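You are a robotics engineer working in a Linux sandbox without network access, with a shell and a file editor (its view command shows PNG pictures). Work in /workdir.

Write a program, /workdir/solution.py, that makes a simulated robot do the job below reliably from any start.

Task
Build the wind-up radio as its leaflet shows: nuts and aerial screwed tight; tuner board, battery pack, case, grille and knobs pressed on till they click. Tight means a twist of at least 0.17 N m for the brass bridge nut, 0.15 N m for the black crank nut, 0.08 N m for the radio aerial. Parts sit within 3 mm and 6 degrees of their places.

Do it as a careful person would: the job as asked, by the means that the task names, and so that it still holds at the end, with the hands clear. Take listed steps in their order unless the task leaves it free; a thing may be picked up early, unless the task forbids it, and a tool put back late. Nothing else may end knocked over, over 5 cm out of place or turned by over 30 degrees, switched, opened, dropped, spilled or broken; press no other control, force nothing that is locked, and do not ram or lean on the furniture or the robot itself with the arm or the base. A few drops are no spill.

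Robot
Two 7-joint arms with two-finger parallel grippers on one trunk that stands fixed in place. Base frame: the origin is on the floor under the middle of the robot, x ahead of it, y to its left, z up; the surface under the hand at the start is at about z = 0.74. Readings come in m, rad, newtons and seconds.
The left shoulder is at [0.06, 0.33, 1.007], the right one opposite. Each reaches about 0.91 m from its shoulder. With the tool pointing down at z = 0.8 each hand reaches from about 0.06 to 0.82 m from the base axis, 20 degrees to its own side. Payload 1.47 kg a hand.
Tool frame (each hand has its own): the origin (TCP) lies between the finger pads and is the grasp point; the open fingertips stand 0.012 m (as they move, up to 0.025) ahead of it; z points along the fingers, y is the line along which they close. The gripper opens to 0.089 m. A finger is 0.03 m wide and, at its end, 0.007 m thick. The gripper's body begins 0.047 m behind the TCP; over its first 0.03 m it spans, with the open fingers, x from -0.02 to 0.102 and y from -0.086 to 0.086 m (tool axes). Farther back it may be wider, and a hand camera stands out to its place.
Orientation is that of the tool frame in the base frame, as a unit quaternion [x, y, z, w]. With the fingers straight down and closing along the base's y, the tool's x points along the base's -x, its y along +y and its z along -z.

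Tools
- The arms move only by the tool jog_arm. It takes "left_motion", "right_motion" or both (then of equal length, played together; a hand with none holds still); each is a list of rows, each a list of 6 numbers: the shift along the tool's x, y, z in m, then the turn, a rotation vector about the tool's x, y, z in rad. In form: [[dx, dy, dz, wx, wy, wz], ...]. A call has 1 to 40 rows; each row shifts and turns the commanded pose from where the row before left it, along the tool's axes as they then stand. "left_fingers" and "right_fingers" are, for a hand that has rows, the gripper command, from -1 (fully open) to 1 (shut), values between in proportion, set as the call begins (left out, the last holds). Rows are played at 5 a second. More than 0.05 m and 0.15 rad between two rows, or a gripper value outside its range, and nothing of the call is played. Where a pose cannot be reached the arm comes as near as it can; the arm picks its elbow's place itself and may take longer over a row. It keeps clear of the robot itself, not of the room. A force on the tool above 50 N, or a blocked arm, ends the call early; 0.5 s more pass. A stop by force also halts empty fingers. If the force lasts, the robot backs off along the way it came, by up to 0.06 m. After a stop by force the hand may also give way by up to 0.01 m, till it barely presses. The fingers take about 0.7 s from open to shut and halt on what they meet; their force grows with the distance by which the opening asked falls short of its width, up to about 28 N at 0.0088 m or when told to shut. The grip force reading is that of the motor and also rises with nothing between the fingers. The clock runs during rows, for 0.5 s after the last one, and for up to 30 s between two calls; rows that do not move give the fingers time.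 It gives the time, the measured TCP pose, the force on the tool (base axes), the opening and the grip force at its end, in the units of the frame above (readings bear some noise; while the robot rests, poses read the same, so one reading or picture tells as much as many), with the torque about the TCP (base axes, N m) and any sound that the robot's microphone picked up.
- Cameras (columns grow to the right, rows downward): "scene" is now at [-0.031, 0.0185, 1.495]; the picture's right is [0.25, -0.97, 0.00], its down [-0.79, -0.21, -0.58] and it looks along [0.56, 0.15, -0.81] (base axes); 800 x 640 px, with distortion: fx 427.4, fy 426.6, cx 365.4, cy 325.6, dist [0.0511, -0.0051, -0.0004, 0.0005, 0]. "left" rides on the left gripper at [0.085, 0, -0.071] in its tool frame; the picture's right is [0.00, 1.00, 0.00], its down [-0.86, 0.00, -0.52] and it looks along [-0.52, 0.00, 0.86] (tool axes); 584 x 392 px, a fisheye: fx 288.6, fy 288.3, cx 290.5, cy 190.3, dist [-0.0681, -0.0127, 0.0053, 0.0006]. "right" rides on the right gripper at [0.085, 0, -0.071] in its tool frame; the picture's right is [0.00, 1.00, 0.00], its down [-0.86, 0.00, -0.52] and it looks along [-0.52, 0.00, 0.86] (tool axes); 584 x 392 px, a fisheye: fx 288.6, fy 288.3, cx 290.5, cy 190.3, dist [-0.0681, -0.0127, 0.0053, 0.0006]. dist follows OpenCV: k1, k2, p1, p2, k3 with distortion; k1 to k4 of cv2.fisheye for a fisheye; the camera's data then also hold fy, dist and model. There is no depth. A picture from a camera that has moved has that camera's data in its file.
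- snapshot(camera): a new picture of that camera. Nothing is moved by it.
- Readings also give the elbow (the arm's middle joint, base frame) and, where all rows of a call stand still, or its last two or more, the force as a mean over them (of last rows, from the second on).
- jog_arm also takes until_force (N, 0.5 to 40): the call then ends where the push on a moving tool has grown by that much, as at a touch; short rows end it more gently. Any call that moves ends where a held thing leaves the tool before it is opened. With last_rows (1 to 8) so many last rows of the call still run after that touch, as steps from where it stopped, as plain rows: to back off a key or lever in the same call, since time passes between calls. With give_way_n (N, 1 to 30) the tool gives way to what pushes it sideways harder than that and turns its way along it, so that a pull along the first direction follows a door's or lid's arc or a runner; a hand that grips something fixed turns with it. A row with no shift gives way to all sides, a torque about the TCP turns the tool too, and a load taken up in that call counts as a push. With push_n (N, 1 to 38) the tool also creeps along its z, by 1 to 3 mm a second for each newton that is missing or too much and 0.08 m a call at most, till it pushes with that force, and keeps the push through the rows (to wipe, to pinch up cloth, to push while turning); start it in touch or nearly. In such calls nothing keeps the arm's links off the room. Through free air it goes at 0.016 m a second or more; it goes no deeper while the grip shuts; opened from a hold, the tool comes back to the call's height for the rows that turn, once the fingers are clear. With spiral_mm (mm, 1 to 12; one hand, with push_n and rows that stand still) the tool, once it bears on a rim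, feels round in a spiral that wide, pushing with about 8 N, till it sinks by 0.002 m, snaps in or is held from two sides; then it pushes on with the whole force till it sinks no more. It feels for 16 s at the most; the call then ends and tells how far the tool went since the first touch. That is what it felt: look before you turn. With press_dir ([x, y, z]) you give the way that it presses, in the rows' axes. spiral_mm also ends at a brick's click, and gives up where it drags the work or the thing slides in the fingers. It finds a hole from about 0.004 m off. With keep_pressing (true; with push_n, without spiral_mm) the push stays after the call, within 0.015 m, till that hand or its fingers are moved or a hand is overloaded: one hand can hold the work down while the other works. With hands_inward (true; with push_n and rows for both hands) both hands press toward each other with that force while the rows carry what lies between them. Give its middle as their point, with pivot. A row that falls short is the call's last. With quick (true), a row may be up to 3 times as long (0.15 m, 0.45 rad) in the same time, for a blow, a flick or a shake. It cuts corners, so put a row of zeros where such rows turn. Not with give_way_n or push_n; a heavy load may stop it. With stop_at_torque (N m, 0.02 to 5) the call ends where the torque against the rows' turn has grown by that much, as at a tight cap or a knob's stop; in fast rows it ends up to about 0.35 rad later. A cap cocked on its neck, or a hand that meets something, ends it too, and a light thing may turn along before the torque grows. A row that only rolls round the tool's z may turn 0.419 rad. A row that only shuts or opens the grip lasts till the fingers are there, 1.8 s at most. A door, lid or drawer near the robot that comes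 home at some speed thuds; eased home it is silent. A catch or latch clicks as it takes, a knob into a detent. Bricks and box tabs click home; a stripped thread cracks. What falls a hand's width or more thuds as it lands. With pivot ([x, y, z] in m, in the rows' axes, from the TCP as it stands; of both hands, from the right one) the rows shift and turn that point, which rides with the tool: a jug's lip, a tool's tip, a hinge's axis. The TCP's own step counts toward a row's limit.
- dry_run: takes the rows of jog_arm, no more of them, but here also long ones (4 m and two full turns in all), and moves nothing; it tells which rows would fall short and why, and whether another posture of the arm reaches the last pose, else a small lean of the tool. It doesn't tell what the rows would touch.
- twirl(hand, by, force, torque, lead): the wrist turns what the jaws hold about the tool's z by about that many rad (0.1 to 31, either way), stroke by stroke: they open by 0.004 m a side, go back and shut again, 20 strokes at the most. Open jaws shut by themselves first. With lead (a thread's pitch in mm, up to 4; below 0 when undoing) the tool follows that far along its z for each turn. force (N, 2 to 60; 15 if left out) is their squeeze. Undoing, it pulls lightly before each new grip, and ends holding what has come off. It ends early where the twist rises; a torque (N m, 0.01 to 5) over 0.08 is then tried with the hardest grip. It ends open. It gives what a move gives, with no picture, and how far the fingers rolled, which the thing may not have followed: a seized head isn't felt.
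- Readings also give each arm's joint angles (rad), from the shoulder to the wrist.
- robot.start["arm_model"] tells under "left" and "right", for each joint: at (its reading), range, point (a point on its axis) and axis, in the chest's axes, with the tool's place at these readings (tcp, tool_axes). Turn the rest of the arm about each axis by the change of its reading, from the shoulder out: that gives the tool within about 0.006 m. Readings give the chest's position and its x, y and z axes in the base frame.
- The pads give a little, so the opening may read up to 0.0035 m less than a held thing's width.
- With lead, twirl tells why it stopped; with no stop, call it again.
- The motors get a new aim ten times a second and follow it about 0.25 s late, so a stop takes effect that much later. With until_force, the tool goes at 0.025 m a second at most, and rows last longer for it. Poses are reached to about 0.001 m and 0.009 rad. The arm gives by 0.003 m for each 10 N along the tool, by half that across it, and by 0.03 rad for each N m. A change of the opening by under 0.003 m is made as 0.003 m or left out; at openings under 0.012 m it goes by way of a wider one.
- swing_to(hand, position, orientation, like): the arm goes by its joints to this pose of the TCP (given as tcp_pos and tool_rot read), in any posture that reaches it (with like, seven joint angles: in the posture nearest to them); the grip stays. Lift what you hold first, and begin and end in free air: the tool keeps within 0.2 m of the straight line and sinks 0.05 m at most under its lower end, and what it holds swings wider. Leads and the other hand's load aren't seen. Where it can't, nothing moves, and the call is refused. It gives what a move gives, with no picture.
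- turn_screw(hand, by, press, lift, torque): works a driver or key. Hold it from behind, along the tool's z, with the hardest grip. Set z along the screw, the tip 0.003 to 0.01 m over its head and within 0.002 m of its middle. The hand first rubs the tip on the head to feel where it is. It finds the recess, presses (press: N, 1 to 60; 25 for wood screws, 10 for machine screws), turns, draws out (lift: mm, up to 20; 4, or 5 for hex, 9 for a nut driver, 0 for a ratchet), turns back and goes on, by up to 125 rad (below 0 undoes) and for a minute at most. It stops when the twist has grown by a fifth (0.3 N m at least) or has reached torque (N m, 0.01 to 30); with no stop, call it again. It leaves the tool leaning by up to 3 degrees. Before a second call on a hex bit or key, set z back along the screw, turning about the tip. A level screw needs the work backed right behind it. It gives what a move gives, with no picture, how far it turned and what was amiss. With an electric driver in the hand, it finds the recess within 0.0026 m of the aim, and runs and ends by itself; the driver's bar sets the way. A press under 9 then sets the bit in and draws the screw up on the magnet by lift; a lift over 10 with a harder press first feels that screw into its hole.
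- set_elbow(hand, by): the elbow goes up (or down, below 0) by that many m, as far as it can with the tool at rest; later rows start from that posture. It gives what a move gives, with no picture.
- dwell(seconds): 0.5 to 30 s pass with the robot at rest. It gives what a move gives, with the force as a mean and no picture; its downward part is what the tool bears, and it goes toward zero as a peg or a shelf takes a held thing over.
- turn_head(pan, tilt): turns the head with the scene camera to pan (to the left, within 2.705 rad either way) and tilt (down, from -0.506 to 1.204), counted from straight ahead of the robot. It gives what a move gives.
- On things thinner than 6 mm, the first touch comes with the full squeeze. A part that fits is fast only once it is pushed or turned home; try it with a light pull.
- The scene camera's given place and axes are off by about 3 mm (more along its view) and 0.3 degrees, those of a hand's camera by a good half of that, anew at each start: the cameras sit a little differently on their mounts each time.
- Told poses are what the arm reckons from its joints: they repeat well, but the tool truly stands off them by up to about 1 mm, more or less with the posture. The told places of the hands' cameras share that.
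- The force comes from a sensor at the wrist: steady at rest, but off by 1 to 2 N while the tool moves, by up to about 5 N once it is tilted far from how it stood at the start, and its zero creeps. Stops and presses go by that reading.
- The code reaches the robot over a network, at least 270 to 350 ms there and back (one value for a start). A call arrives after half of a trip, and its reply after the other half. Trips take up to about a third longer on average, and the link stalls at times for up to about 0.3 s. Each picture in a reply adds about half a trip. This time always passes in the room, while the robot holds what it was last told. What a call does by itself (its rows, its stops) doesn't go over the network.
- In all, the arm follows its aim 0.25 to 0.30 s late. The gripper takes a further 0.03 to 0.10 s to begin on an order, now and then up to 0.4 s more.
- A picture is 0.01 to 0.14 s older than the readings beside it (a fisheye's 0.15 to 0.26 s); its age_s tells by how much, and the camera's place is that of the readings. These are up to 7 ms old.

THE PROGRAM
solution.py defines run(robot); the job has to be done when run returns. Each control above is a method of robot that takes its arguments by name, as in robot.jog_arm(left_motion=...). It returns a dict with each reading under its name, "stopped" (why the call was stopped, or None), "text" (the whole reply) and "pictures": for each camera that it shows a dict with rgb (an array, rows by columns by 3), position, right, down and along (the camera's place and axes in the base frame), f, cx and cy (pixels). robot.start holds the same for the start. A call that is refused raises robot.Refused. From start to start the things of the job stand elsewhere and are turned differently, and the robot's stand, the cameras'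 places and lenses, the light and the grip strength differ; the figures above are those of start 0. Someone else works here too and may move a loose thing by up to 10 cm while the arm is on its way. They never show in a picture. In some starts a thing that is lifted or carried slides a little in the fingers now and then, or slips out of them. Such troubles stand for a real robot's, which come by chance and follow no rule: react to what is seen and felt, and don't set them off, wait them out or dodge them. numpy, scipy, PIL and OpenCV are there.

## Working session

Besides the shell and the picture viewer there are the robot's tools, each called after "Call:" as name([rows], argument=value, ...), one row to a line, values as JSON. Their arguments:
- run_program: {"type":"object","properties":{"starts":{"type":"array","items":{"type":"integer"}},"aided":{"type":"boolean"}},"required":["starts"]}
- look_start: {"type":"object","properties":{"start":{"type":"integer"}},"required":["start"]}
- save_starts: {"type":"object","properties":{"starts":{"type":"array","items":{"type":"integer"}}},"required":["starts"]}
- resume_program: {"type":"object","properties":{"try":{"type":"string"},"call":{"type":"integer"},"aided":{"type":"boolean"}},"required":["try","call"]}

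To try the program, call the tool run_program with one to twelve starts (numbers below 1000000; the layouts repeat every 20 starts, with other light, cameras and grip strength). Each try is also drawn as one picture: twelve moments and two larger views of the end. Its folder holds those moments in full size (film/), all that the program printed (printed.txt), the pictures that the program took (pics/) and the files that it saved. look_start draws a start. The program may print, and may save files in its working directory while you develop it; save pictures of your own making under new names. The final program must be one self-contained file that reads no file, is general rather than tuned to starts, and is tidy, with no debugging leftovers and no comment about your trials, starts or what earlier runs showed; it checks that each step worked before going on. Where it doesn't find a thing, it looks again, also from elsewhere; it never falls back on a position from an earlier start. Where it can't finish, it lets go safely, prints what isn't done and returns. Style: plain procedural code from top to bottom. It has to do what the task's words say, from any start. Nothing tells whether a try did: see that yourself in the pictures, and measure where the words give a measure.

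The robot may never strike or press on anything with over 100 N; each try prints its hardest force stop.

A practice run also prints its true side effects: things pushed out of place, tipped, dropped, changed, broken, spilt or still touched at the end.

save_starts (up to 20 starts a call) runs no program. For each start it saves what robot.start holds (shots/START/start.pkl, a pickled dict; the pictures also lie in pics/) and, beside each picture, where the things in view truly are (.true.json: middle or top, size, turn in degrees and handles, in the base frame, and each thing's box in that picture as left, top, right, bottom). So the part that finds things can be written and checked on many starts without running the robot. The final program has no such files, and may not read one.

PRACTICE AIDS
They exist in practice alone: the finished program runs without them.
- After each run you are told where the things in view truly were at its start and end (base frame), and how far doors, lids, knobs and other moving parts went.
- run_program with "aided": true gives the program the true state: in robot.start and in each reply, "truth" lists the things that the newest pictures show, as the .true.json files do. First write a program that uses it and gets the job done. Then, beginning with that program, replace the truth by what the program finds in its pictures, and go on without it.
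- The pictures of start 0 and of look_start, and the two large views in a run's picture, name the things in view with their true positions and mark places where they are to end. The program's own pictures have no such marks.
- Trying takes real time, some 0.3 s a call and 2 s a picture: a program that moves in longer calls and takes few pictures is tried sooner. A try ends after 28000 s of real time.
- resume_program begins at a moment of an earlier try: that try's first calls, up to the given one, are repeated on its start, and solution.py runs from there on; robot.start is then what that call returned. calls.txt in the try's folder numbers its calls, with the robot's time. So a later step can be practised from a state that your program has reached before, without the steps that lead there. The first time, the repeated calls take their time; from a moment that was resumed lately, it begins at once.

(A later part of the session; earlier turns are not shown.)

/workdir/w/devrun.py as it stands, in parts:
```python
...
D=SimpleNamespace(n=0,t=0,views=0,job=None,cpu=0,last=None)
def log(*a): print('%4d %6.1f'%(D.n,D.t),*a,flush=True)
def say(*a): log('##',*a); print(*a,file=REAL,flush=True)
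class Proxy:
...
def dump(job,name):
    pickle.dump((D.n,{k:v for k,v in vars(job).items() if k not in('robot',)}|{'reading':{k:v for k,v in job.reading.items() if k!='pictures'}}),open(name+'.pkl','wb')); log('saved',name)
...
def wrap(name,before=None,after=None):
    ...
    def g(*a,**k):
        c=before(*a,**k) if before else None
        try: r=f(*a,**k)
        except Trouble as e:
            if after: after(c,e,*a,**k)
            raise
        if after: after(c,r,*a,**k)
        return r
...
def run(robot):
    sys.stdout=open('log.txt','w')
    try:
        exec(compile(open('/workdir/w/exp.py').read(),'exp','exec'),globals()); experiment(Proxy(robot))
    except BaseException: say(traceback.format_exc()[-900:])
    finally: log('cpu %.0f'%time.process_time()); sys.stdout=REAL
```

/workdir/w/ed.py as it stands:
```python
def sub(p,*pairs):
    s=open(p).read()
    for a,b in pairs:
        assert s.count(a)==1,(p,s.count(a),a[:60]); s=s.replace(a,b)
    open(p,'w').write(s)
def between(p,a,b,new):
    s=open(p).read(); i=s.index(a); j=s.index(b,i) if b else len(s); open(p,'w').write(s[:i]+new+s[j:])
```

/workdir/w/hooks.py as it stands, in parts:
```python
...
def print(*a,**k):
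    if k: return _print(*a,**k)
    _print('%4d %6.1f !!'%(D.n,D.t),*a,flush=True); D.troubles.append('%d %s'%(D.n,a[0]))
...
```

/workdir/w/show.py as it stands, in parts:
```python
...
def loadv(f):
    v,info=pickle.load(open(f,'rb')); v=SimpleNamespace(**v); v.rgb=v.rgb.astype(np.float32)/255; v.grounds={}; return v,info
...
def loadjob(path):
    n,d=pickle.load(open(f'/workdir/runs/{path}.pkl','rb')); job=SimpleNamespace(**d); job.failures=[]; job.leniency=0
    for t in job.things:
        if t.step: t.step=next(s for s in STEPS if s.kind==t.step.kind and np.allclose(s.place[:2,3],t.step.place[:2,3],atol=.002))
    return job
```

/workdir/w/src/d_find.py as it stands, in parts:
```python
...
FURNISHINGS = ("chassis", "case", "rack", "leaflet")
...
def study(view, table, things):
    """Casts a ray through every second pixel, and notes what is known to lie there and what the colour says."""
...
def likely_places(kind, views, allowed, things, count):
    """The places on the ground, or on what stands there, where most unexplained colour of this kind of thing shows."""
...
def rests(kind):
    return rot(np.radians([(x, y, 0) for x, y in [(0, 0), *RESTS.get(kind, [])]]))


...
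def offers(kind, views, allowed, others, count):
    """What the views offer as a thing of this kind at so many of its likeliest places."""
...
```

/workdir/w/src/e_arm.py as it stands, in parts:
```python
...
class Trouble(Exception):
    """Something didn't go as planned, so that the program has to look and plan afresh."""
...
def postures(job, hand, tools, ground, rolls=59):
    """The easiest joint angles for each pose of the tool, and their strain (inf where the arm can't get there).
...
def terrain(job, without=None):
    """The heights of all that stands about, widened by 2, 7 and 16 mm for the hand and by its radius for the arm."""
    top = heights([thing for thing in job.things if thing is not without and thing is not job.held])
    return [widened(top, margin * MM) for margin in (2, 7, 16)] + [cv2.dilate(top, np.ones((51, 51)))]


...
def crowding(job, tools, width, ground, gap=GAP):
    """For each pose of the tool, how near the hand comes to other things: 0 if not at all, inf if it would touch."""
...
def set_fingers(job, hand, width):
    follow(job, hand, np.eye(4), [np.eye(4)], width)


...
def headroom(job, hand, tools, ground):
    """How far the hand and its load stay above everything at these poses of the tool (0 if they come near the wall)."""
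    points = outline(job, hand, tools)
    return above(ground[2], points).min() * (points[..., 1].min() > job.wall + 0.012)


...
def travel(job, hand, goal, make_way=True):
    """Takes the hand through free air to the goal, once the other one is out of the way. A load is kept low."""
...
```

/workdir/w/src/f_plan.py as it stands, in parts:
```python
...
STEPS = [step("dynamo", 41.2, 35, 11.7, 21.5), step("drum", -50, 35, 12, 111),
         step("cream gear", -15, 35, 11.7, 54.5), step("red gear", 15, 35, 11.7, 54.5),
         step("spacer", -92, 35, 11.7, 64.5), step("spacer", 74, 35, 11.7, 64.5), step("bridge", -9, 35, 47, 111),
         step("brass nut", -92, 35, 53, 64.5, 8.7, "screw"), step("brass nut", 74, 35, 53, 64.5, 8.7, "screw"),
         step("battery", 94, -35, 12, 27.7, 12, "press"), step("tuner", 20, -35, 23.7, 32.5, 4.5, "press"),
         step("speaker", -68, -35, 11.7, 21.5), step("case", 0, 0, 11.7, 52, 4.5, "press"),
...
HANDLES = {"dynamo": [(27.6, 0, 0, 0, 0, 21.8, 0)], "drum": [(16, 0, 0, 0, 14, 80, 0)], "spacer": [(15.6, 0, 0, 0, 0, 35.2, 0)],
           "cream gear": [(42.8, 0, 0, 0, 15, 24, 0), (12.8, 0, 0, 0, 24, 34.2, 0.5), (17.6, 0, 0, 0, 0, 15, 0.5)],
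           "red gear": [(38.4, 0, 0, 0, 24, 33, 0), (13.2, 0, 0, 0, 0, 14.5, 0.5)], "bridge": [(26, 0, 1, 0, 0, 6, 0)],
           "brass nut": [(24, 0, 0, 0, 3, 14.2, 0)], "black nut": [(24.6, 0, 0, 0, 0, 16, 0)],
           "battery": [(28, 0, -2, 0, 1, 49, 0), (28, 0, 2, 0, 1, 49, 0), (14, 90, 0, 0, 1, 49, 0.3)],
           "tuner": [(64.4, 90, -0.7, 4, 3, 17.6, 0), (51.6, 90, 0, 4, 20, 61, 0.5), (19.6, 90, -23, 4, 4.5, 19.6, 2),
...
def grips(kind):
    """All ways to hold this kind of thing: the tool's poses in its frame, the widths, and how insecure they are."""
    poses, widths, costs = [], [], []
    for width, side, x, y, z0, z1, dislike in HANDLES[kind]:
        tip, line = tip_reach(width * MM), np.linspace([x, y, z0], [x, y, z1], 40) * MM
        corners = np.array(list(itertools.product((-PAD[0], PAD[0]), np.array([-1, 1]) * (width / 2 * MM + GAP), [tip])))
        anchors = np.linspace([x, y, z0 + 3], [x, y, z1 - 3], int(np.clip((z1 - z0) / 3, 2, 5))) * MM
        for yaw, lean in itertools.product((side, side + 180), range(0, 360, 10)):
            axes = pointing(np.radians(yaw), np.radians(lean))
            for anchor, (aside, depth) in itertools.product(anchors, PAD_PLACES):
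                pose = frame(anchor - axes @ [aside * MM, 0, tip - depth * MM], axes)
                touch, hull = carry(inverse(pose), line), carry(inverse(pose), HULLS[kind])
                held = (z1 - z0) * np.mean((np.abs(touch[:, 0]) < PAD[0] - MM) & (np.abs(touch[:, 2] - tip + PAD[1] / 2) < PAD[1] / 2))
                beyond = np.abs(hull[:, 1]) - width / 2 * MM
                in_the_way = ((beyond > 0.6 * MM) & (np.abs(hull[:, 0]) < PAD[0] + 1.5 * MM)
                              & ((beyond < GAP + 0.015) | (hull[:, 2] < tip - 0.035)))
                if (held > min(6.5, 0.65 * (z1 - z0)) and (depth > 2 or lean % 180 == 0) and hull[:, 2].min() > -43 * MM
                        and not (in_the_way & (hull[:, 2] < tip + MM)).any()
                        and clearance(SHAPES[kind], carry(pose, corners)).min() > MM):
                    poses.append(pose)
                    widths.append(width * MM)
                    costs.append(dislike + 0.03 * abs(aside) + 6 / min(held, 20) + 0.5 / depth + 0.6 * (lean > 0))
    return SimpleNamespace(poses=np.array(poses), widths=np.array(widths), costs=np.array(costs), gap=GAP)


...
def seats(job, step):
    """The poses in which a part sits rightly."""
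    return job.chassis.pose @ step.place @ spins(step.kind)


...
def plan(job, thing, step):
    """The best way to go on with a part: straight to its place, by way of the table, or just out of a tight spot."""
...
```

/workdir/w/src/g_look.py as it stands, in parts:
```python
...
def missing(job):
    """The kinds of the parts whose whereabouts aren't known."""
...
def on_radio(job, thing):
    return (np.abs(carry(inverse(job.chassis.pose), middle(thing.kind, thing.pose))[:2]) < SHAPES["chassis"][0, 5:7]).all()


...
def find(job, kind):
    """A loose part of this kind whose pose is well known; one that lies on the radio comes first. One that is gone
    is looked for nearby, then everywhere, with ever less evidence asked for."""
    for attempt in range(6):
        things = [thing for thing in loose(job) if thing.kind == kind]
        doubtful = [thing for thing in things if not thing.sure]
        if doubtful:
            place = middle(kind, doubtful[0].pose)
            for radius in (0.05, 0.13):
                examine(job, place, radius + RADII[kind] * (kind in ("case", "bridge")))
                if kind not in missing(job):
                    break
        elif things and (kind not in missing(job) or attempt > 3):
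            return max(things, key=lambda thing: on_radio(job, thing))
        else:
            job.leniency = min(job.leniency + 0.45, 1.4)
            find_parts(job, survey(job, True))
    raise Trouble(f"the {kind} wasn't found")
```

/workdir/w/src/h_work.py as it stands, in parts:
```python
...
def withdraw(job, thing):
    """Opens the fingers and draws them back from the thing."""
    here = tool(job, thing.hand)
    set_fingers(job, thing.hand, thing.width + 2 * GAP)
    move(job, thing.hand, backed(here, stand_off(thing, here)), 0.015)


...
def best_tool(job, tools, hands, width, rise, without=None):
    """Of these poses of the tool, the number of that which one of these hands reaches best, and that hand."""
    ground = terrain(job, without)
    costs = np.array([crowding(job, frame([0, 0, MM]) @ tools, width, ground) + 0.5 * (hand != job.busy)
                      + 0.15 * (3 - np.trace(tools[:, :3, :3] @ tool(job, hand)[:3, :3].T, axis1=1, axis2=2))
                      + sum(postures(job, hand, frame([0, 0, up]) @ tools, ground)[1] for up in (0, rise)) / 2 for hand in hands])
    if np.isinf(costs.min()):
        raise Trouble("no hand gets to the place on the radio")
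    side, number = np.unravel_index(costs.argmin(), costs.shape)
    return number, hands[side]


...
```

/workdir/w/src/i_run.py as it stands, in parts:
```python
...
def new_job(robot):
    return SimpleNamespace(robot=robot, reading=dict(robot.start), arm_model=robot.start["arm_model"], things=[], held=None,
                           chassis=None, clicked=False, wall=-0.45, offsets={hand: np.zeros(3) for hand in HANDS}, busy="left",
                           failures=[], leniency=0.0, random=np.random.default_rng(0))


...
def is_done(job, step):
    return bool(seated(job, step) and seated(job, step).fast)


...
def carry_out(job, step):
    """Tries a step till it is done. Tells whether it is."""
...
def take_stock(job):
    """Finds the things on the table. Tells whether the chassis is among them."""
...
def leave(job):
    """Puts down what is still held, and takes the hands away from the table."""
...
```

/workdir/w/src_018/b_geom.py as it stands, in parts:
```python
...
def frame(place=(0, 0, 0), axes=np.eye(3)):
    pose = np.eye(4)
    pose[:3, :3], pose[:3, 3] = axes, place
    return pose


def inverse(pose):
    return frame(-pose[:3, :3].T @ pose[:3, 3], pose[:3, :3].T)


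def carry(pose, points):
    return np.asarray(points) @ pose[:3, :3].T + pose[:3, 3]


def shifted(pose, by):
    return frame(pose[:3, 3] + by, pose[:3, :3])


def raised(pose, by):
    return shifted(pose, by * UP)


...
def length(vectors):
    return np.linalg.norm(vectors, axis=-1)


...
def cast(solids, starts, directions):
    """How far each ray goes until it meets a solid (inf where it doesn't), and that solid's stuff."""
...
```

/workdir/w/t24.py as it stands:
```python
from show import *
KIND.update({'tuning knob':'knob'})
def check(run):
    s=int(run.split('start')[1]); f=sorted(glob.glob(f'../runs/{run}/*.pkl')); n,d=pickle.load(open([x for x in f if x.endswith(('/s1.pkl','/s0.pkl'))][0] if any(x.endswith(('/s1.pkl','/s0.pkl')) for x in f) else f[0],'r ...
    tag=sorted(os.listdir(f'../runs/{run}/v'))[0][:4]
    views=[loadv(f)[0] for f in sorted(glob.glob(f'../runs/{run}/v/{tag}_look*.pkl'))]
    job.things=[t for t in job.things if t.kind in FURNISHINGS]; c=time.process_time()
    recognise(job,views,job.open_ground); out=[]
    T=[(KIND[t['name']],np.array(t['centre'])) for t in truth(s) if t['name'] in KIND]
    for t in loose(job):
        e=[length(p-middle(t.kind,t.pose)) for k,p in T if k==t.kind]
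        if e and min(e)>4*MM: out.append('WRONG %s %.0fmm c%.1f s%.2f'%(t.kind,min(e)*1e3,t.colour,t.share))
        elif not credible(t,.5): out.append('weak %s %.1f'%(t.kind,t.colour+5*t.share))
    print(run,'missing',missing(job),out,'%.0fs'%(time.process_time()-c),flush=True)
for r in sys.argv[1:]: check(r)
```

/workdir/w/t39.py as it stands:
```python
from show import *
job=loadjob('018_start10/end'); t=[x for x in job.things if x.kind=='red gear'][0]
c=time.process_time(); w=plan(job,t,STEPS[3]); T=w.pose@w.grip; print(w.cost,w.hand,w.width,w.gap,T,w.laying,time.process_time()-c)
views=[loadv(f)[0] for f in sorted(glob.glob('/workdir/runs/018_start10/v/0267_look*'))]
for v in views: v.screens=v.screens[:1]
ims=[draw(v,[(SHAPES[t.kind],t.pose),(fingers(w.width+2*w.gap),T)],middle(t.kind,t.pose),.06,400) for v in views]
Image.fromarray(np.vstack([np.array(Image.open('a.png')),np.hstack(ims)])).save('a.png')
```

View /workdir/w/a.png

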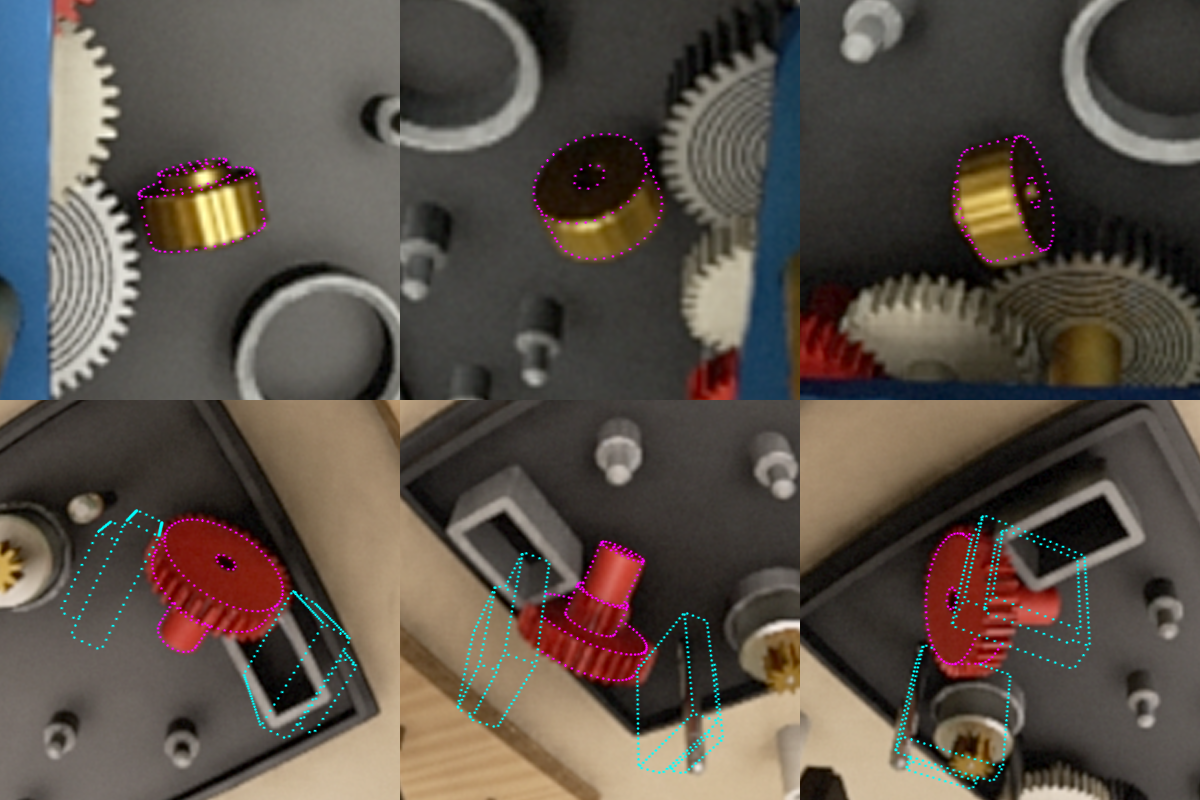

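```bash
cd /workdir/w; python3 - <<'E'
from ed import *
sub('src/g_look.py',('''                if kind not in missing(job):
                    break
        elif''','''                if kind not in missing(job):
                    break
                job.leniency = min(job.leniency + 0.3, 1.4)
        elif'''),("min(job.leniency + 0.45, 1.4)","min(job.leniency + 0.3, 1.4)"))
sub('devrun.py',("log('cpu %.0f'%time.process_time())","import resource; log('cpu %.0f rss %d'%(time.process_time(),resource.getrusage(0).ru_maxrss//1024))"))
E
tail -qn1 ../runs/018_start*/log.txt; awk '$1>=196 && $1<=262' ../runs/018_start8/log.txt | sed 's/hardest.*//' | cut -c1-170 | grep -v "swing_to\|dry_run" | head -50;  grep -B42 "aerial didn't" ../runs/018_start12/log.txt | cut -c1-170 | head -44
```

```text
 492  930.3 cpu 228
 269  498.6 cpu 97
 992 1846.6 cpu 171
3793 6307.3 cpu 579
1039 1819.5 cpu 179
 497  937.6 cpu 224
 832 1552.2 cpu 129
1255 2275.2 cpu 218
 196  361.4  . jog_arm right motion=2 [ 704.6 -102.5  922.9] F [0.1, -0.4, 0.2] Tz 0.02 w88.8 
 199  368.1  . jog_arm right motion=4 [710.2 -95.7 856.5] F [0.1, -0.4, 0.8] Tz 0.01 w88.8 
 202  371.3  . jog_arm right motion=2 [710.4 -95.6 925.8] F [0.2, -1.1, 0.5] Tz 0.04 w88.8 
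 205  379.6  . jog_arm right motion=4 [ 715.8 -115.1  855.1] F [-0.2, -0.5, -0.2] Tz 0.02 w88.8 
 207  380.9 recognised cream gear[ 724. -102.  758.] tilt46 c2.0 s0.47?; missing []
 207  380.9 plan cream gear[ 724. -102.  758.] tilt46 c2.0 s0.47 right w13 th30 tip[-12.   0.  33.] pick -12 1s
 208  385.2  . jog_arm right motion=1 fingers=0.486 [ 715.9 -115.3  855.2] F [-0.2, -0.4, -0.1] Tz 0.01 w22.4 
 209  387.0  . jog_arm right motion=4 [ 715.4 -115.4  937.9] F [-0.2, -0.3, -0.2] Tz 0.02 w22.4 
 212  392.4  . jog_arm right motion=6 [ 738.1 -133.4  803.5] F [-0.7, -0.1, -0.6] Tz -0.03 w22.4 
 214  393.8 refit cream gear[ 725. -103.  758.] tilt46 c1.5 s0.52 [ 0.8 -0.4 -0. ]
 215  395.7  . jog_arm right motion=1 [ 739.3 -131.6  798.4] F [-0.5, -0.3, -0.6] Tz -0.01 w22.4 
 216  397.6  . jog_arm right motion=4 until_force=5.0 [ 739.9 -125.5  784. ] F [-0.5, -0.2, -0.7] Tz -0.01 w22.4 
 217  399.1  . jog_arm right motion=1 fingers=1.0 [ 739.8 -125.3  784. ] F [-0.5, -0.6, -0.6] Tz -0.01 w12.8 
 218  400.6  . jog_arm right motion=3 [ 739.2 -125.4  808.3] F [-0.7, 0.0, -1.2] Tz -0.02 w12.8 
 218  400.6 !! cream gear: no hand gets to the place on the radio
 220  402.6  . jog_arm right motion=3 [ 741.7 -125.4  810.7] F [-0.6, 0.0, -0.7] Tz -0.01 w12.8 
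 222  404.0 load cream gear 0.43 [1.94 1.92 1.92] [0.8 0.1 0.3] [ 0.  -0.1  0. ]
 223  406.1  . jog_arm right motion=1 [ 739.5 -125.2  804.4] F [-0.6, 0.0, -0.8] Tz -0.01 w12.8 
 224  408.9  . jog_arm right motion=6 until_force=3.0 [ 740.1 -125.   783.8] F [-0.4, 0.0, -0.2] Tz -0.01 w12.8 stopped in row 6 (right hand): touch
 225  410.2  . jog_arm right motion=1 fingers=0.486 [ 740.1 -125.   783.6] F [-0.6, -0.3, -0.6] Tz -0.01 w22.8 
 226  411.5  . jog_arm right motion=2 [ 739.1 -133.9  804.5] F [-0.8, -0.3, -0.5] Tz -0.03 w22.8 
 226  411.5 examine [ 0.73 -0.1   0.76] 0.05
 227  413.3  . jog_arm right motion=1 fingers=-1.0 [ 739.3 -134.   804. ] F [-0.8, -0.4, -0.8] Tz -0.02 w88.8 
 228  415.4  . jog_arm right motion=4 [ 719.2 -139.7  943.5] F [-0.7, -0.2, -0.5] Tz -0.02 w88.8 
 231  419.1  . jog_arm right motion=4 [ 706.6 -102.9  852.9] F [0.0, -0.5, 0.3] Tz 0.02 w88.8 
 234  422.3  . jog_arm right motion=2 [ 705.9 -103.2  923.9] F [-0.2, -0.4, -0.1] Tz 0.02 w88.8 
 237  428.2  . jog_arm right motion=4 [713.3 -95.3 855.1] F [0.1, -0.6, 0.9] Tz 0.03 w88.8 
 240  431.4  . jog_arm right motion=2 [712.8 -95.4 926.1] F [0.2, -0.7, 0.9] Tz 0.04 w88.8 
 243  439.6  . jog_arm right motion=4 [ 718.1 -116.2  855.1] F [-0.6, -0.5, 0.0] Tz 0.01 w88.8 
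 245  441.1 recognised cream gear[ 725. -102.  758.] tilt46 c2.0 s0.48?; missing []
 245  441.1 plan cream gear[ 725. -102.  758.] tilt46 c2.0 s0.48 right w13 th-30 tip[-12.   0.  33.] pick 12 1s
 246  445.0  . jog_arm right motion=1 fingers=0.486 [ 718.1 -116.1  855.2] F [-0.6, -0.4, 0.0] Tz 0.0 w22.4 
 247  446.7  . jog_arm right motion=4 [ 717.9 -116.   937.6] F [-0.2, -0.1, -0.7] Tz 0.02 w22.4 
 250  455.7  . jog_arm right motion=6 [ 740.1 -133.6  804.6] F [-0.9, 0.2, -0.5] Tz -0.03 w22.4 
 252  457.0 refit cream gear[ 725. -102.  758.] tilt46 c2.1 s0.47 [ 0.1 -0.2 -0. ]
 253  458.9  . jog_arm right motion=1 [ 739.1 -131.7  798.9] F [-0.9, 0.0, -0.7] Tz -0.02 w22.4 
 254  460.8  . jog_arm right motion=4 until_force=5.0 [ 739.4 -124.5  784.1] F [-0.8, 0.1, -0.5] Tz -0.03 w22.4 
 255  462.1  . jog_arm right motion=1 fingers=1.0 [ 739.6 -124.7  784.2] F [-0.6, 0.4, -0.3] Tz -0.03 w12.8 
 256  463.6  . jog_arm right motion=3 [ 739.5 -125.2  808.5] F [-1.0, -0.1, -0.9] Tz -0.03 w12.8 
 256  463.6 !! cream gear: no hand gets to the place on the radio
 258  465.7  . jog_arm right motion=3 [ 739.2 -125.1  809.5] F [-0.7, 0.1, -0.6] Tz -0.02 w12.8 
 260  467.1 load cream gear 0.44 [4.12 4.03 4.03] [ 0.2 -0.1  0.1] [ 0.  -0.1 -0. ]
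 261  469.1  . jog_arm right motion=1 [ 739.7 -124.7  803.9] F [-0.8, 0.1, -1.1] Tz -0.02 w12.8 
 262  471.6  . jog_arm right motion=6 until_force=3.0 [ 740.7 -124.8  784.1] F [-1.0, 0.0, -0.4] Tz -0.02 w12.8 stopped in row 6 (right hand): touch
 753 1368.8  . jog_arm left motion=4 until_force=4.0 [645.  324.  861.3] F [-2.2, 2.2, 0.5] Tz 0.17 w15.6 stopped in row 2 (left hand): touch
 753 1368.8 height 10.3
 753 1368.8 height 10.3
 754 1370.9  . jog_arm left motion=6 push_n=8 press_dir=[-0.68  0.01  0.73] [645.  324.  861.3] F [-5.0, 4.0, 6.8] Tz 0.16 w15.6 
 755 1373.0  . jog_arm left motion=6 push_n=1 press_dir=[-0.68  0.02  0.73] [645.  323.9 861.4] F [-3.1, 3.4, 1.6] Tz 0.2 w16.1 
 755 1373.0 height 10.3
 755 1373.0 height 10.3
 756 1380.8  . jog_arm left motion=6 push_n=8 press_dir=[-0.68  0.02  0.73] spiral_mm=3 [642.6 325.5 861. ] F [-7.6, 3.2, 1.7] Tz 0.12 w16.1 the left tool went since the 
 757 1382.9  . jog_arm left motion=6 push_n=1 press_dir=[-0.68  0.02  0.73] [642.5 325.5 861. ] F [-5.7, 3.5, 0.8] Tz 0.15 w16.1 
 757 1382.9 height 9.9
 757 1382.9 height 9.9
 758 1384.6  . jog_arm left motion=4 [642.4 321.2 881.5] F [-2.4, -2.2, -10.7] Tz 0.2 w15.6 
 760 1386.8  . jog_arm left motion=3 [647.6 323.4 891.8] F [-1.9, 0.8, -0.5] Tz 0.18 w16.1 
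 761 1388.1  . jog_arm left motion=2 [647.6 323.6 956.9] F [-1.8, 1.2, -0.7] Tz 0.18 w16.1 
 762 1390.1  . swing_to left  [645.9 320.  957.5] F [-1.9, 0.7, -0.9] Tz 0.18 w15.6 
 764 1392.1  . jog_arm left motion=4 [646.5 319.2 885.7] F [-1.9, 0.7, -0.9] Tz 0.19 w15.6 
 766 1393.5 load aerial 0.31 [1.46 1.68 2.93] [5.8 0.1 2. ] [ 0.  -4.9  0. ]
 766 1393.5 radio 0.48 [10.   0.4  0.1] [-0.   0.  -1.3]
 767 1396.7  . jog_arm left motion=2 [656.6 331.7 884.5] F [-2.4, 0.7, -1.2] Tz 0.26 w15.6 
 769 1398.0 load aerial 0.43 [3.36 3.24 3.24] [ 0.1 -0.3  0. ] [-0.   0.1 -0. ]
 769 1398.0 radio 0.56 [0.4 0.1 0.2] [-0.   0.  -0.2]
 770 1401.7  . jog_arm left motion=2 [657.3 332.7 863.7] F [-2.5, 0.8, 0.1] Tz 0.25 w15.6 
 770 1401.7 height 16.4
 771 1403.0  . jog_arm left motion=4 until_force=4.0 [656.9 332.4 862.8] F [-3.3, 0.4, 0.0] Tz 0.23 w15.6 stopped in row 1 (left hand): touch
 771 1403.0 height 15.5
 771 1403.0 height 15.5
 772 1405.1  . jog_arm left motion=6 push_n=8 press_dir=[-0.73  0.    0.68] [656.9 332.6 860.2] F [-7.9, 1.3, 9.1] Tz 0.14 w15.6 
 773 1407.2  . jog_arm left motion=6 push_n=1 press_dir=[-0.74  0.01  0.68] [656.9 332.6 860.3] F [-5.0, 0.7, 0.7] Tz 0.19 w15.6 
 773 1407.2 height 13.1
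 773 1407.2 height 13.1
 774 1408.7  . jog_arm left motion=4 until_force=4.0 [656.8 332.6 860.3] F [-2.6, 0.6, -0.1] Tz 0.25 w15.6 stopped in row 2 (left hand): touch
 774 1408.7 height 13.0
 774 1408.7 height 13.0
 775 1410.8  . jog_arm left motion=6 push_n=8 press_dir=[-0.73  0.01  0.68] [656.9 332.6 860.3] F [-5.0, 1.2, 8.2] Tz 0.18 w15.6 
 776 1412.9  . jog_arm left motion=6 push_n=1 press_dir=[-0.73  0.01  0.68] [656.9 332.6 860.4] F [-2.5, 0.7, 2.1] Tz 0.23 w15.6 
 776 1412.9 height 13.1
 776 1412.9 height 13.1
 777 1421.2  . jog_arm left motion=6 push_n=8 press_dir=[-0.73  0.01  0.68] spiral_mm=3 [655.3 333.6 859.9] F [-1.8, 0.5, 0.4] Tz 0.28 w15.6 the left tool went since the 
 778 1423.3  . jog_arm left motion=6 push_n=1 press_dir=[-0.74  0.01  0.67] [655.3 333.6 859.9] F [-1.9, 0.6, 0.2] Tz 0.26 w15.6 
 778 1423.3 height 12.8
 778 1423.3 height 12.8
 779 1425.6  . jog_arm left motion=3 [655.4 333.7 881.1] F [-2.3, 0.6, -0.6] Tz 0.24 w15.6 
 779 1425.6 !! aerial: the aerial didn't go onto its place
--
```

```bash
cd /workdir/w; (python3 t24.py 018_start0 018_start2 018_start4 018_start6 013_start9 013_start5 013_start14 > o1.txt 2>&1 &  python3 t24.py 018_start8 018_start10 018_start3 018_start12 013_start1 $(ls ../runs | grep 012_ | head -3) > o2.txt 2>&1; wait); cat o1.txt o2.txt; grep -h -m1 recognised ../runs/018_start*/log.txt | sed 's/.*missing/missing/'
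```

```text
018_start0 missing [] [] 37s
018_start2 missing [] [] 32s
018_start4 missing ['tuner'] [] 37s
018_start6 missing [] ['weak aerial 2.8'] 31s
013_start9 missing [] [] 31s
013_start5 missing ['spacer'] [] 34s
013_start14 missing [] [] 33s
018_start8 missing [] [] 38s
018_start10 missing [] [] 34s
018_start3 missing [] ['weak drum 3.7', 'weak spacer 3.7', 'weak spacer 3.5', 'weak aerial 2.7'] 35s
018_start12 missing [] [] 32s
013_start1 missing [] ['weak aerial 2.6'] 31s
012_start11 missing ['crank'] ['WRONG brass nut 97mm c1.4 s0.64'] 34s
012_start14 missing [] [] 33s
012_start17 missing [] [] 30s
missing []
missing []
missing []
missing []
missing []
missing ['tuner']
missing []
missing []
```

```bash
cd /workdir/w; awk '$1>=700 && $1<=753' ../runs/018_start12/log.txt | grep -v "swing_to\|dry_run\|height" | cut -c1-150 | tail -42; ls ../runs/018_start12/v | awk -F_ '$1>700 && $1<780' | tr '\n' ' '
```

```text
 711 1287.4  . jog_arm left motion=1 [579.6 203.8 881.9] F [0.0, 0.2, 0.4] Tz -0.02 w13.9 
 712 1289.8  . jog_arm left motion=4 until_force=4.0 [579.5 204.2 859.5] F [-0.7, 0.7, 1.1] Tz -0.04 w13.9 stopped in row 4 (left hand): touch
 713 1291.1  . jog_arm left motion=1 fingers=0.473 [579.5 204.2 859.5] F [-0.1, 0.3, 0.6] Tz -0.02 w22.8 
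 714 1292.6  . jog_arm left motion=3 [579.5 204.3 899.9] F [-0.2, 0.2, 0.3] Tz -0.03 w22.8 
 716 1294.0 radio 0.52 [-0.2  0.   0.3] [-0.  0. -0.]
 716 1294.0 refit crank[576. 200. 848.] tilt0 c1.1 s0.36 [-0.   0.1  0.1]
 716 1294.0 ==== end crank True 42s
 716 1294.0 saved s17
 716 1294.0 ==== 17 aerial
 716 1294.0 plan aerial[ 667. -254.  798.] tilt0 c0.3 s0.53 left w15 th40 tip[-3.  0. 24.] pick 40 7s
 717 1304.3  . jog_arm left motion=1 fingers=0.428 [579.5 204.1 899.6] F [-0.1, 0.3, 0.6] Tz -0.03 w26.0 
 718 1305.6  . jog_arm left motion=2 [579.8 204.  945.7] F [0.0, 0.5, 0.4] Tz -0.03 w26.0 
 721 1311.4  . jog_arm left motion=5 [ 649.3 -233.7  809.2] F [-1.3, 0.3, -0.8] Tz 0.05 w26.0 
 723 1312.8 refit aerial[ 666. -255.  798.] tilt0 c1.8 s0.40 [-0.6 -1.2  0. ]
 724 1315.3  . jog_arm left motion=1 [ 649.8 -235.6  800.6] F [-1.2, 0.4, -0.8] Tz 0.04 w26.0 
 725 1317.3  . jog_arm left motion=4 until_force=5.0 [ 656.9 -245.1  787.2] F [-0.9, 0.2, -0.8] Tz 0.03 w26.0 
 726 1318.5  . jog_arm left motion=1 fingers=1.0 [ 656.9 -245.   786.9] F [-1.2, 0.4, -0.8] Tz 0.03 w16.1 
 727 1320.2  . jog_arm left motion=3 [ 657.2 -244.7  812.2] F [-1.3, 0.4, -1.1] Tz 0.04 w16.1 
 729 1325.3  . jog_arm left motion=18 [638.3 322.6 891. ] F [-1.5, 0.4, -0.9] Tz 0.12 w16.1 
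 731 1326.7 load aerial 0.43 [2.56 2.72 2.72] [-0.3  0.9 -0.1] [-0.  -1.2 -0. ]
 731 1326.7 radio 0.61 [-0.   0.9  0.1] [ 0.   0.  -0.1]
 732 1329.5  . jog_arm left motion=2 [640.1 322.8 874.4] F [-1.7, 0.7, -0.8] Tz 0.14 w16.1 
 734 1330.8 load aerial 0.63 [3.31 3.83 2.59] [ 0.4  0.2 -1.4] [-0.  -0.9 -0. ]
 734 1330.8 radio 0.55 [-0.1 -0.2  0.2] [ 0.   0.  -0.1]
 735 1333.5  . jog_arm left motion=1 [640.4 321.1 872.3] F [-1.9, 0.4, -0.9] Tz 0.16 w16.1 
 737 1335.0 load aerial 0.71 [3.51 3.7  4.15] [ 3.4 -0.  -3.7] [-0. -0. -0.]
 737 1335.0 radio 0.56 [-0.1 -0.   0.2] [ 0.  0. -0.]
 738 1337.6  . jog_arm left motion=1 [639.5 322.  866.2] F [-2.1, 1.5, 0.1] Tz 0.15 w16.1 
 739 1338.9  . jog_arm left motion=4 until_force=4.0 [639.4 322.2 865.8] F [-2.1, 1.3, -0.6] Tz 0.13 w16.1 stopped in row 1 (left hand): touch
 740 1341.0  . jog_arm left motion=6 push_n=8 press_dir=[-0.67  0.    0.74] [639.9 322.8 865.3] F [-3.8, 2.7, 6.0] Tz 0.09 w16.1 
 741 1343.1  . jog_arm left motion=6 push_n=1 press_dir=[-0.67  0.01  0.74] [639.9 322.8 865.2] F [-3.3, 2.5, 1.4] Tz 0.13 w16.1 
 742 1344.6  . jog_arm left motion=3 [638.9 321.5 884.8] F [-1.7, 0.6, -0.9] Tz 0.13 w16.1 
 744 1347.4  . jog_arm left motion=7 [646.8 319.6 885.4] F [-1.5, 0.6, -0.8] Tz 0.16 w16.1 
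 746 1348.7 load aerial 0.72 [3.52 3.59 3.31] [-0.4 -0.2 -0.1] [-0.  -0.1 -0. ]
 746 1348.7 radio 0.55 [ 0.5 -0.2  0.2] [0. 0. 0.]
 747 1351.5  . jog_arm left motion=2 [645.8 320.3 867.4] F [-3.3, 0.5, 2.1] Tz 0.23 w16.1 
 748 1352.9  . jog_arm left motion=4 until_force=4.0 [645.9 320.3 867.5] F [-2.2, 0.3, 0.2] Tz 0.19 w16.1 stopped in row 1 (left hand): touch
 749 1354.9  . jog_arm left motion=6 push_n=8 press_dir=[-0.68  0.01  0.74] [646.7 320.4 867.3] F [-4.0, 1.2, 8.3] Tz 0.16 w16.1 
 750 1357.0  . jog_arm left motion=6 push_n=1 press_dir=[-0.68  0.01  0.73] [646.  320.2 867.2] F [-2.3, 0.6, 1.9] Tz 0.19 w16.1 
 751 1365.4  . jog_arm left motion=6 push_n=8 press_dir=[-0.68  0.01  0.74] spiral_mm=3 [645.  324.  861.3] F [-2.8, 2.8, 1.3] Tz 0.17 w15.6 the left 
 752 1367.5  . jog_arm left motion=6 push_n=1 press_dir=[-0.68  0.01  0.73] [645.  324.  861.3] F [-2.5, 3.2, 0.6] Tz 0.21 w15.6 
 753 1368.8  . jog_arm left motion=4 until_force=4.0 [645.  324.  861.3] F [-2.2, 2.2, 0.5] Tz 0.17 w15.6 stopped in row 2 (left hand): touch
0707_radio.pkl 0710_radio.pkl 0716_radio.pkl 0716_seat0.pkl 0723_pick0.pkl 0731_radio.pkl 0734_radio.pkl 0737_radio.pkl 0746_radio.pkl 0766_radio.pkl 0769_radio.pkl 
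```

```bash
cd /workdir/w; python3 show.py 018_start12 0731_r 0734_r 0737_r 0746_r 0766_r 0769_r half=40 size=480
```

```text
(no output)
```

View /workdir/w/a.png

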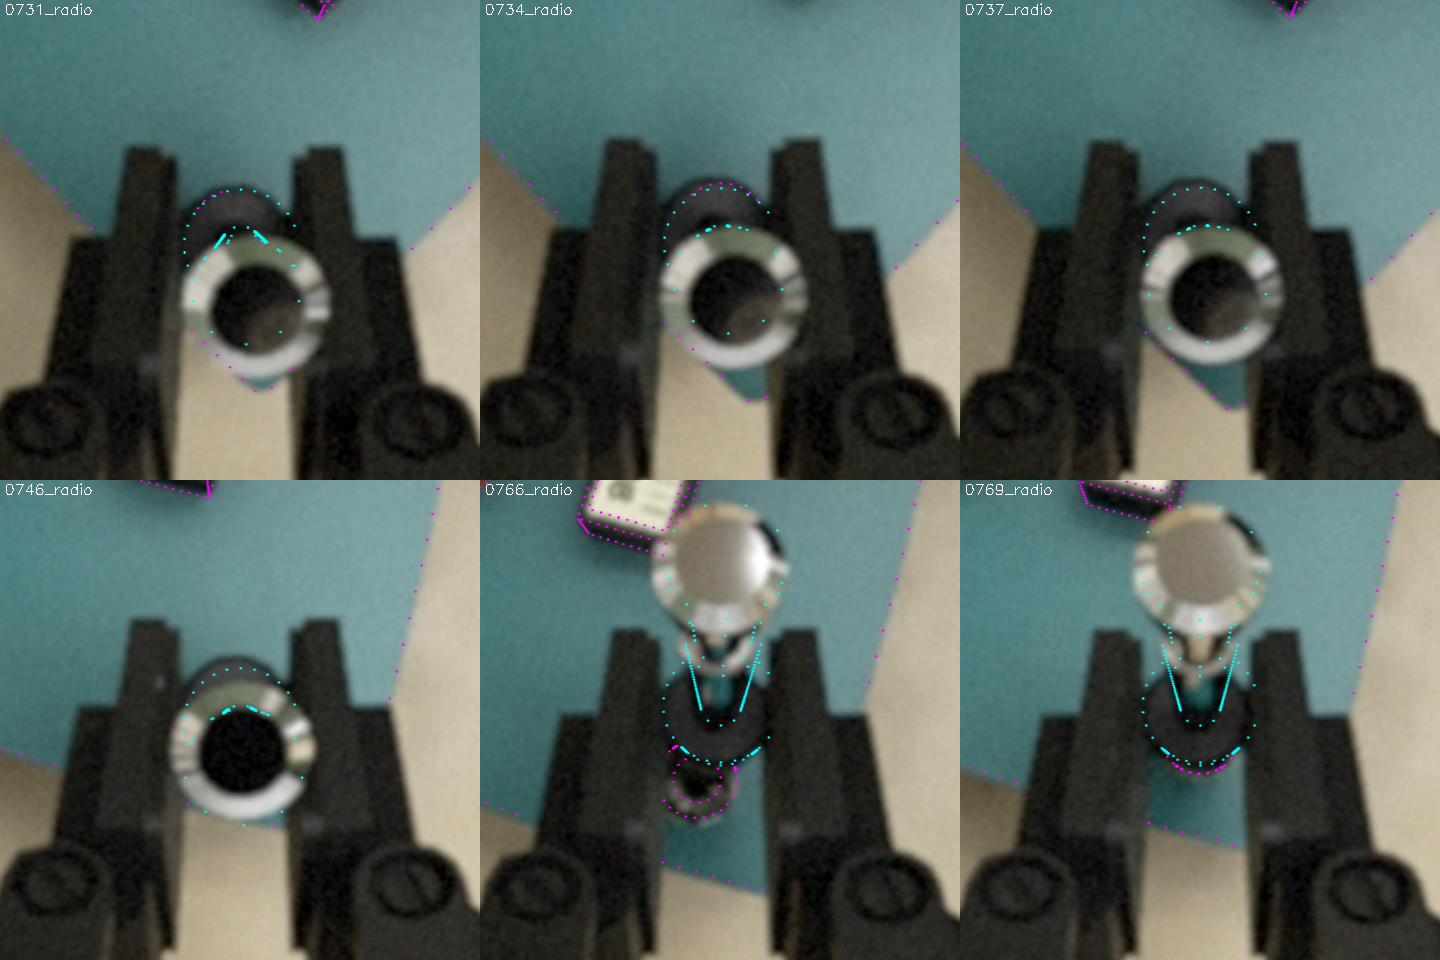

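```bash
cd /workdir/w; python3 - <<'E'
from ed import *
sub('src/f_plan.py',('''                    costs.append(dislike + 0.03 * abs(aside) + 6 / min(held, 20) + 0.5 / depth + 0.6 * (lean > 0))''',
'''                    costs.append(dislike + 0.03 * abs(aside) + 6 / min(held, 20) + 0.5 / depth + 0.6 * (lean > 0)
                                 + 5 * (length(hull - CAMERA[:3, 3]).min() < 0.065))'''))
sub('src/h_work.py',('''    costs = np.array([crowding(job, frame([0, 0, MM]) @ tools, width, ground) + 0.5 * (hand != job.busy)
''','''    crowded = np.minimum(crowding(job, frame([0, 0, MM]) @ tools, width, ground),
                         4 + crowding(job, frame([0, 0, 3 * MM]) @ tools, width, ground, 2 * MM))
    costs = np.array([crowded + 0.5 * (hand != job.busy)
'''))
E
cat > exp_drop.py <<'E'
PATIENCE=900
D.rng=np.random.default_rng(int(os.getcwd().split('start')[1])+1000); D.dropped=set()
def _drop(job,st):
    i=[s is st for s in STEPS].index(True); t=job.held
    if i in D.dropped or st.kind=='case': return
    D.dropped.add(i)
    if D.rng.random()>DROP: return
    tools=seats(job,st)@inverse(t.in_hand); n,h=best_tool(job,tools,[t.hand],t.width,st.entry+.025); g=terrain(job)
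    for _ in range(30):
        G=shifted(tools[n],np.r_[D.rng.uniform(-.06,.06,2),st.entry+.025])
        while headroom(job,h,[G],g)<.012 and G[2,3]<1.1: G=raised(G,.01)
        if on_radio(job,SimpleNamespace(kind=t.kind,pose=G@t.in_hand)) and postures(job,h,G[None],g)[1][0]<3: break
    travel(job,h,G); log('DROP',t.kind,carry(inverse(job.chassis.pose)@G@t.in_hand,MIDDLES[t.kind])*1e3//1); D.troubles.append('DROP')
    set_fingers(job,h,t.width+.008); set_fingers(job,h,0)
    if job.held: job.held=None; t.pose=G@t.in_hand; t.sure=False; withdraw(job,t); raise Trouble('dropped')
wrap('put_in',_drop)
DROP=.3
def experiment(robot):
    job=new_job(robot)
    if take_stock(job):
        for step in STEPS:
            if not carry_out(job,step): break
    dump(job,'end'); leave(job)
    say('undone',[s.kind for s in STEPS if not is_done(job,s)][:2],len(D.troubles))
E
cp exp_drop.py exp.py; python3 - <<'E'
exec(open('/workdir/w/lib.py').read())
for k in HANDLES: g=grips(k); print(k,len(g.costs),(g.costs>5.2).sum(),end='; ')
E
cat ../solution.py
```

```text
dynamo 2120 0; drum 1116 78; spacer 2120 0; cream gear 1494 0; red gear 1552 0; bridge 360 104; brass nut 1232 0; black nut 2104 0; battery 6360 0; tuner 1364 42; case 118 12; speaker 2136 2; knob 2120 0; grille 1664 0; crank 1860 912; aerial 2688 260; import sys
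sys.path.insert(0, '/workdir/w')
from devrun import run
```

```bash
cd /workdir/w; free -m | head -2; for t in "t24.py 018_start0" "t39.py" "t37b.py"; do [ "$t" = t37b.py ] && cat > t37b.py <<'E'
from show import *
job=loadjob('018_start6/s9'); t=[x for x in job.things if x.kind=='battery'][0]; w=plan(job,t,STEPS[9]); print(w.cost)
E
python3 -c "
import sys,resource,runpy,time
sys.argv='$t'.split(); runpy.run_path(sys.argv[0],run_name='x'); print('rss',resource.getrusage(0).ru_maxrss//1024,time.process_time())" | tail -1; done
```

```text
               total        used        free      shared  buff/cache   available
Mem:            3984         366        3411          13         447        3618
rss 601 35.460100327
 [ 0.    0.    0.    1.  ]] 7.715667838000001
rss 166 2.086634669Traceback (most recent call last):
  File "<string>", line 3, in <module>
    sys.argv='t39.py'.split(); runpy.run_path(sys.argv[0],run_name='x'); print('rss',resource.getrusage(0).ru_maxrss//1024,time.process_time())
                               ~~~~~~~~~~~~~~^^^^^^^^^^^^^^^^^^^^^^^^^^
  File "<frozen runpy>", line 294, in run_path
  File "<frozen runpy>", line 98, in _run_module_code
  File "<frozen runpy>", line 88, in _run_code
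  File "t39.py", line 7, in <module>
    Image.fromarray(np.vstack([np.array(Image.open('a.png')),np.hstack(ims)])).save('a.png')
                    ~~~~~~~~~^^^^^^^^^^^^^^^^^^^^^^^^^^^^^^^^^^^^^^^^^^^^^^^^
    return _nx.concatenate(arrs, 0, dtype=dtype, casting=casting)
           ~~~~~~~~~~~~~~~^^^^^^^^^^^^^^^^^^^^^^^^^^^^^^^^^^^^^^^
ValueError: all the input array dimensions except for the concatenation axis must match exactly, but along dimension 1, the array at index 0 has size 1440 and the array at index 1 has size 1200
```

```bash
cd /workdir/w; python3 - <<'E'
from ed import *
between('src/d_find.py','''    poses = poses.astype(np.float32)
    distance, stuff = cast(''','def rests(','''    sums = []
    for some in np.array_split(poses.astype(np.float32), len(poses) * len(gain) // 20000 + 1):
        distance, stuff = cast(SHAPES[kind], (starts - some[:, None, :3, 3]) @ some[:, :3, :3], directions @ some[:, :3, :3])
        covered = (distance < depths + 3 * MM) * areas
        sums.append([(covered * gain[np.arange(len(gain)), stuff]).sum(1), covered.sum(1)])
    return np.hstack(sums)


''')
E
cat > mem.py <<'E'
import sys,resource,runpy,time
sys.argv=sys.argv[1:]; g=runpy.run_path(sys.argv[0],run_name='x'); print('rss',resource.getrusage(0).ru_maxrss//1024,time.process_time())
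E
OMP_NUM_THREADS=1 OPENBLAS_NUM_THREADS=1 python3 mem.py t24.py 018_start0 | tail -2
cat > t40.py <<'E'
from show import *
import resource
def r(t): print(t,resource.getrusage(0).ru_maxrss//1024)
r('start'); job=loadjob('018_start0/s0'); r('job')
views=[loadv(f)[0] for f in sorted(glob.glob('../runs/018_start0/v/*_look*.pkl'))[:8]]; r('views')
job.things=[t for t in job.things if t.kind in FURNISHINGS]
for v in views: study(v,job.table,job.things)
r('study'); print({k:(x.dtype,x.nbytes>>20) for k,x in vars(views[0]).items() if isinstance(x,np.ndarray) and x.size>1000})
likely_places('knob',views,job.open_ground,job.things,4); r('likely')
for k in ('knob','tuner','bridge'): offers(k,views,job.open_ground,job.things,4); r(k)
E
python3 t40.py
```

```text
018_start0 missing [] [] 30s
rss 239 30.412243684
start 100
job 100
views 117
study 234
{'rgb': (dtype('float32'), 2), 'lines': (dtype('float32'), 0), 'depth': (dtype('float64'), 0), 'stuff': (dtype('int64'), 0), 'odds': (dtype('float32'), 4), 'purity': (dtype('float32'), 0)}
likely 234
knob 237
tuner 238
bridge 239
```

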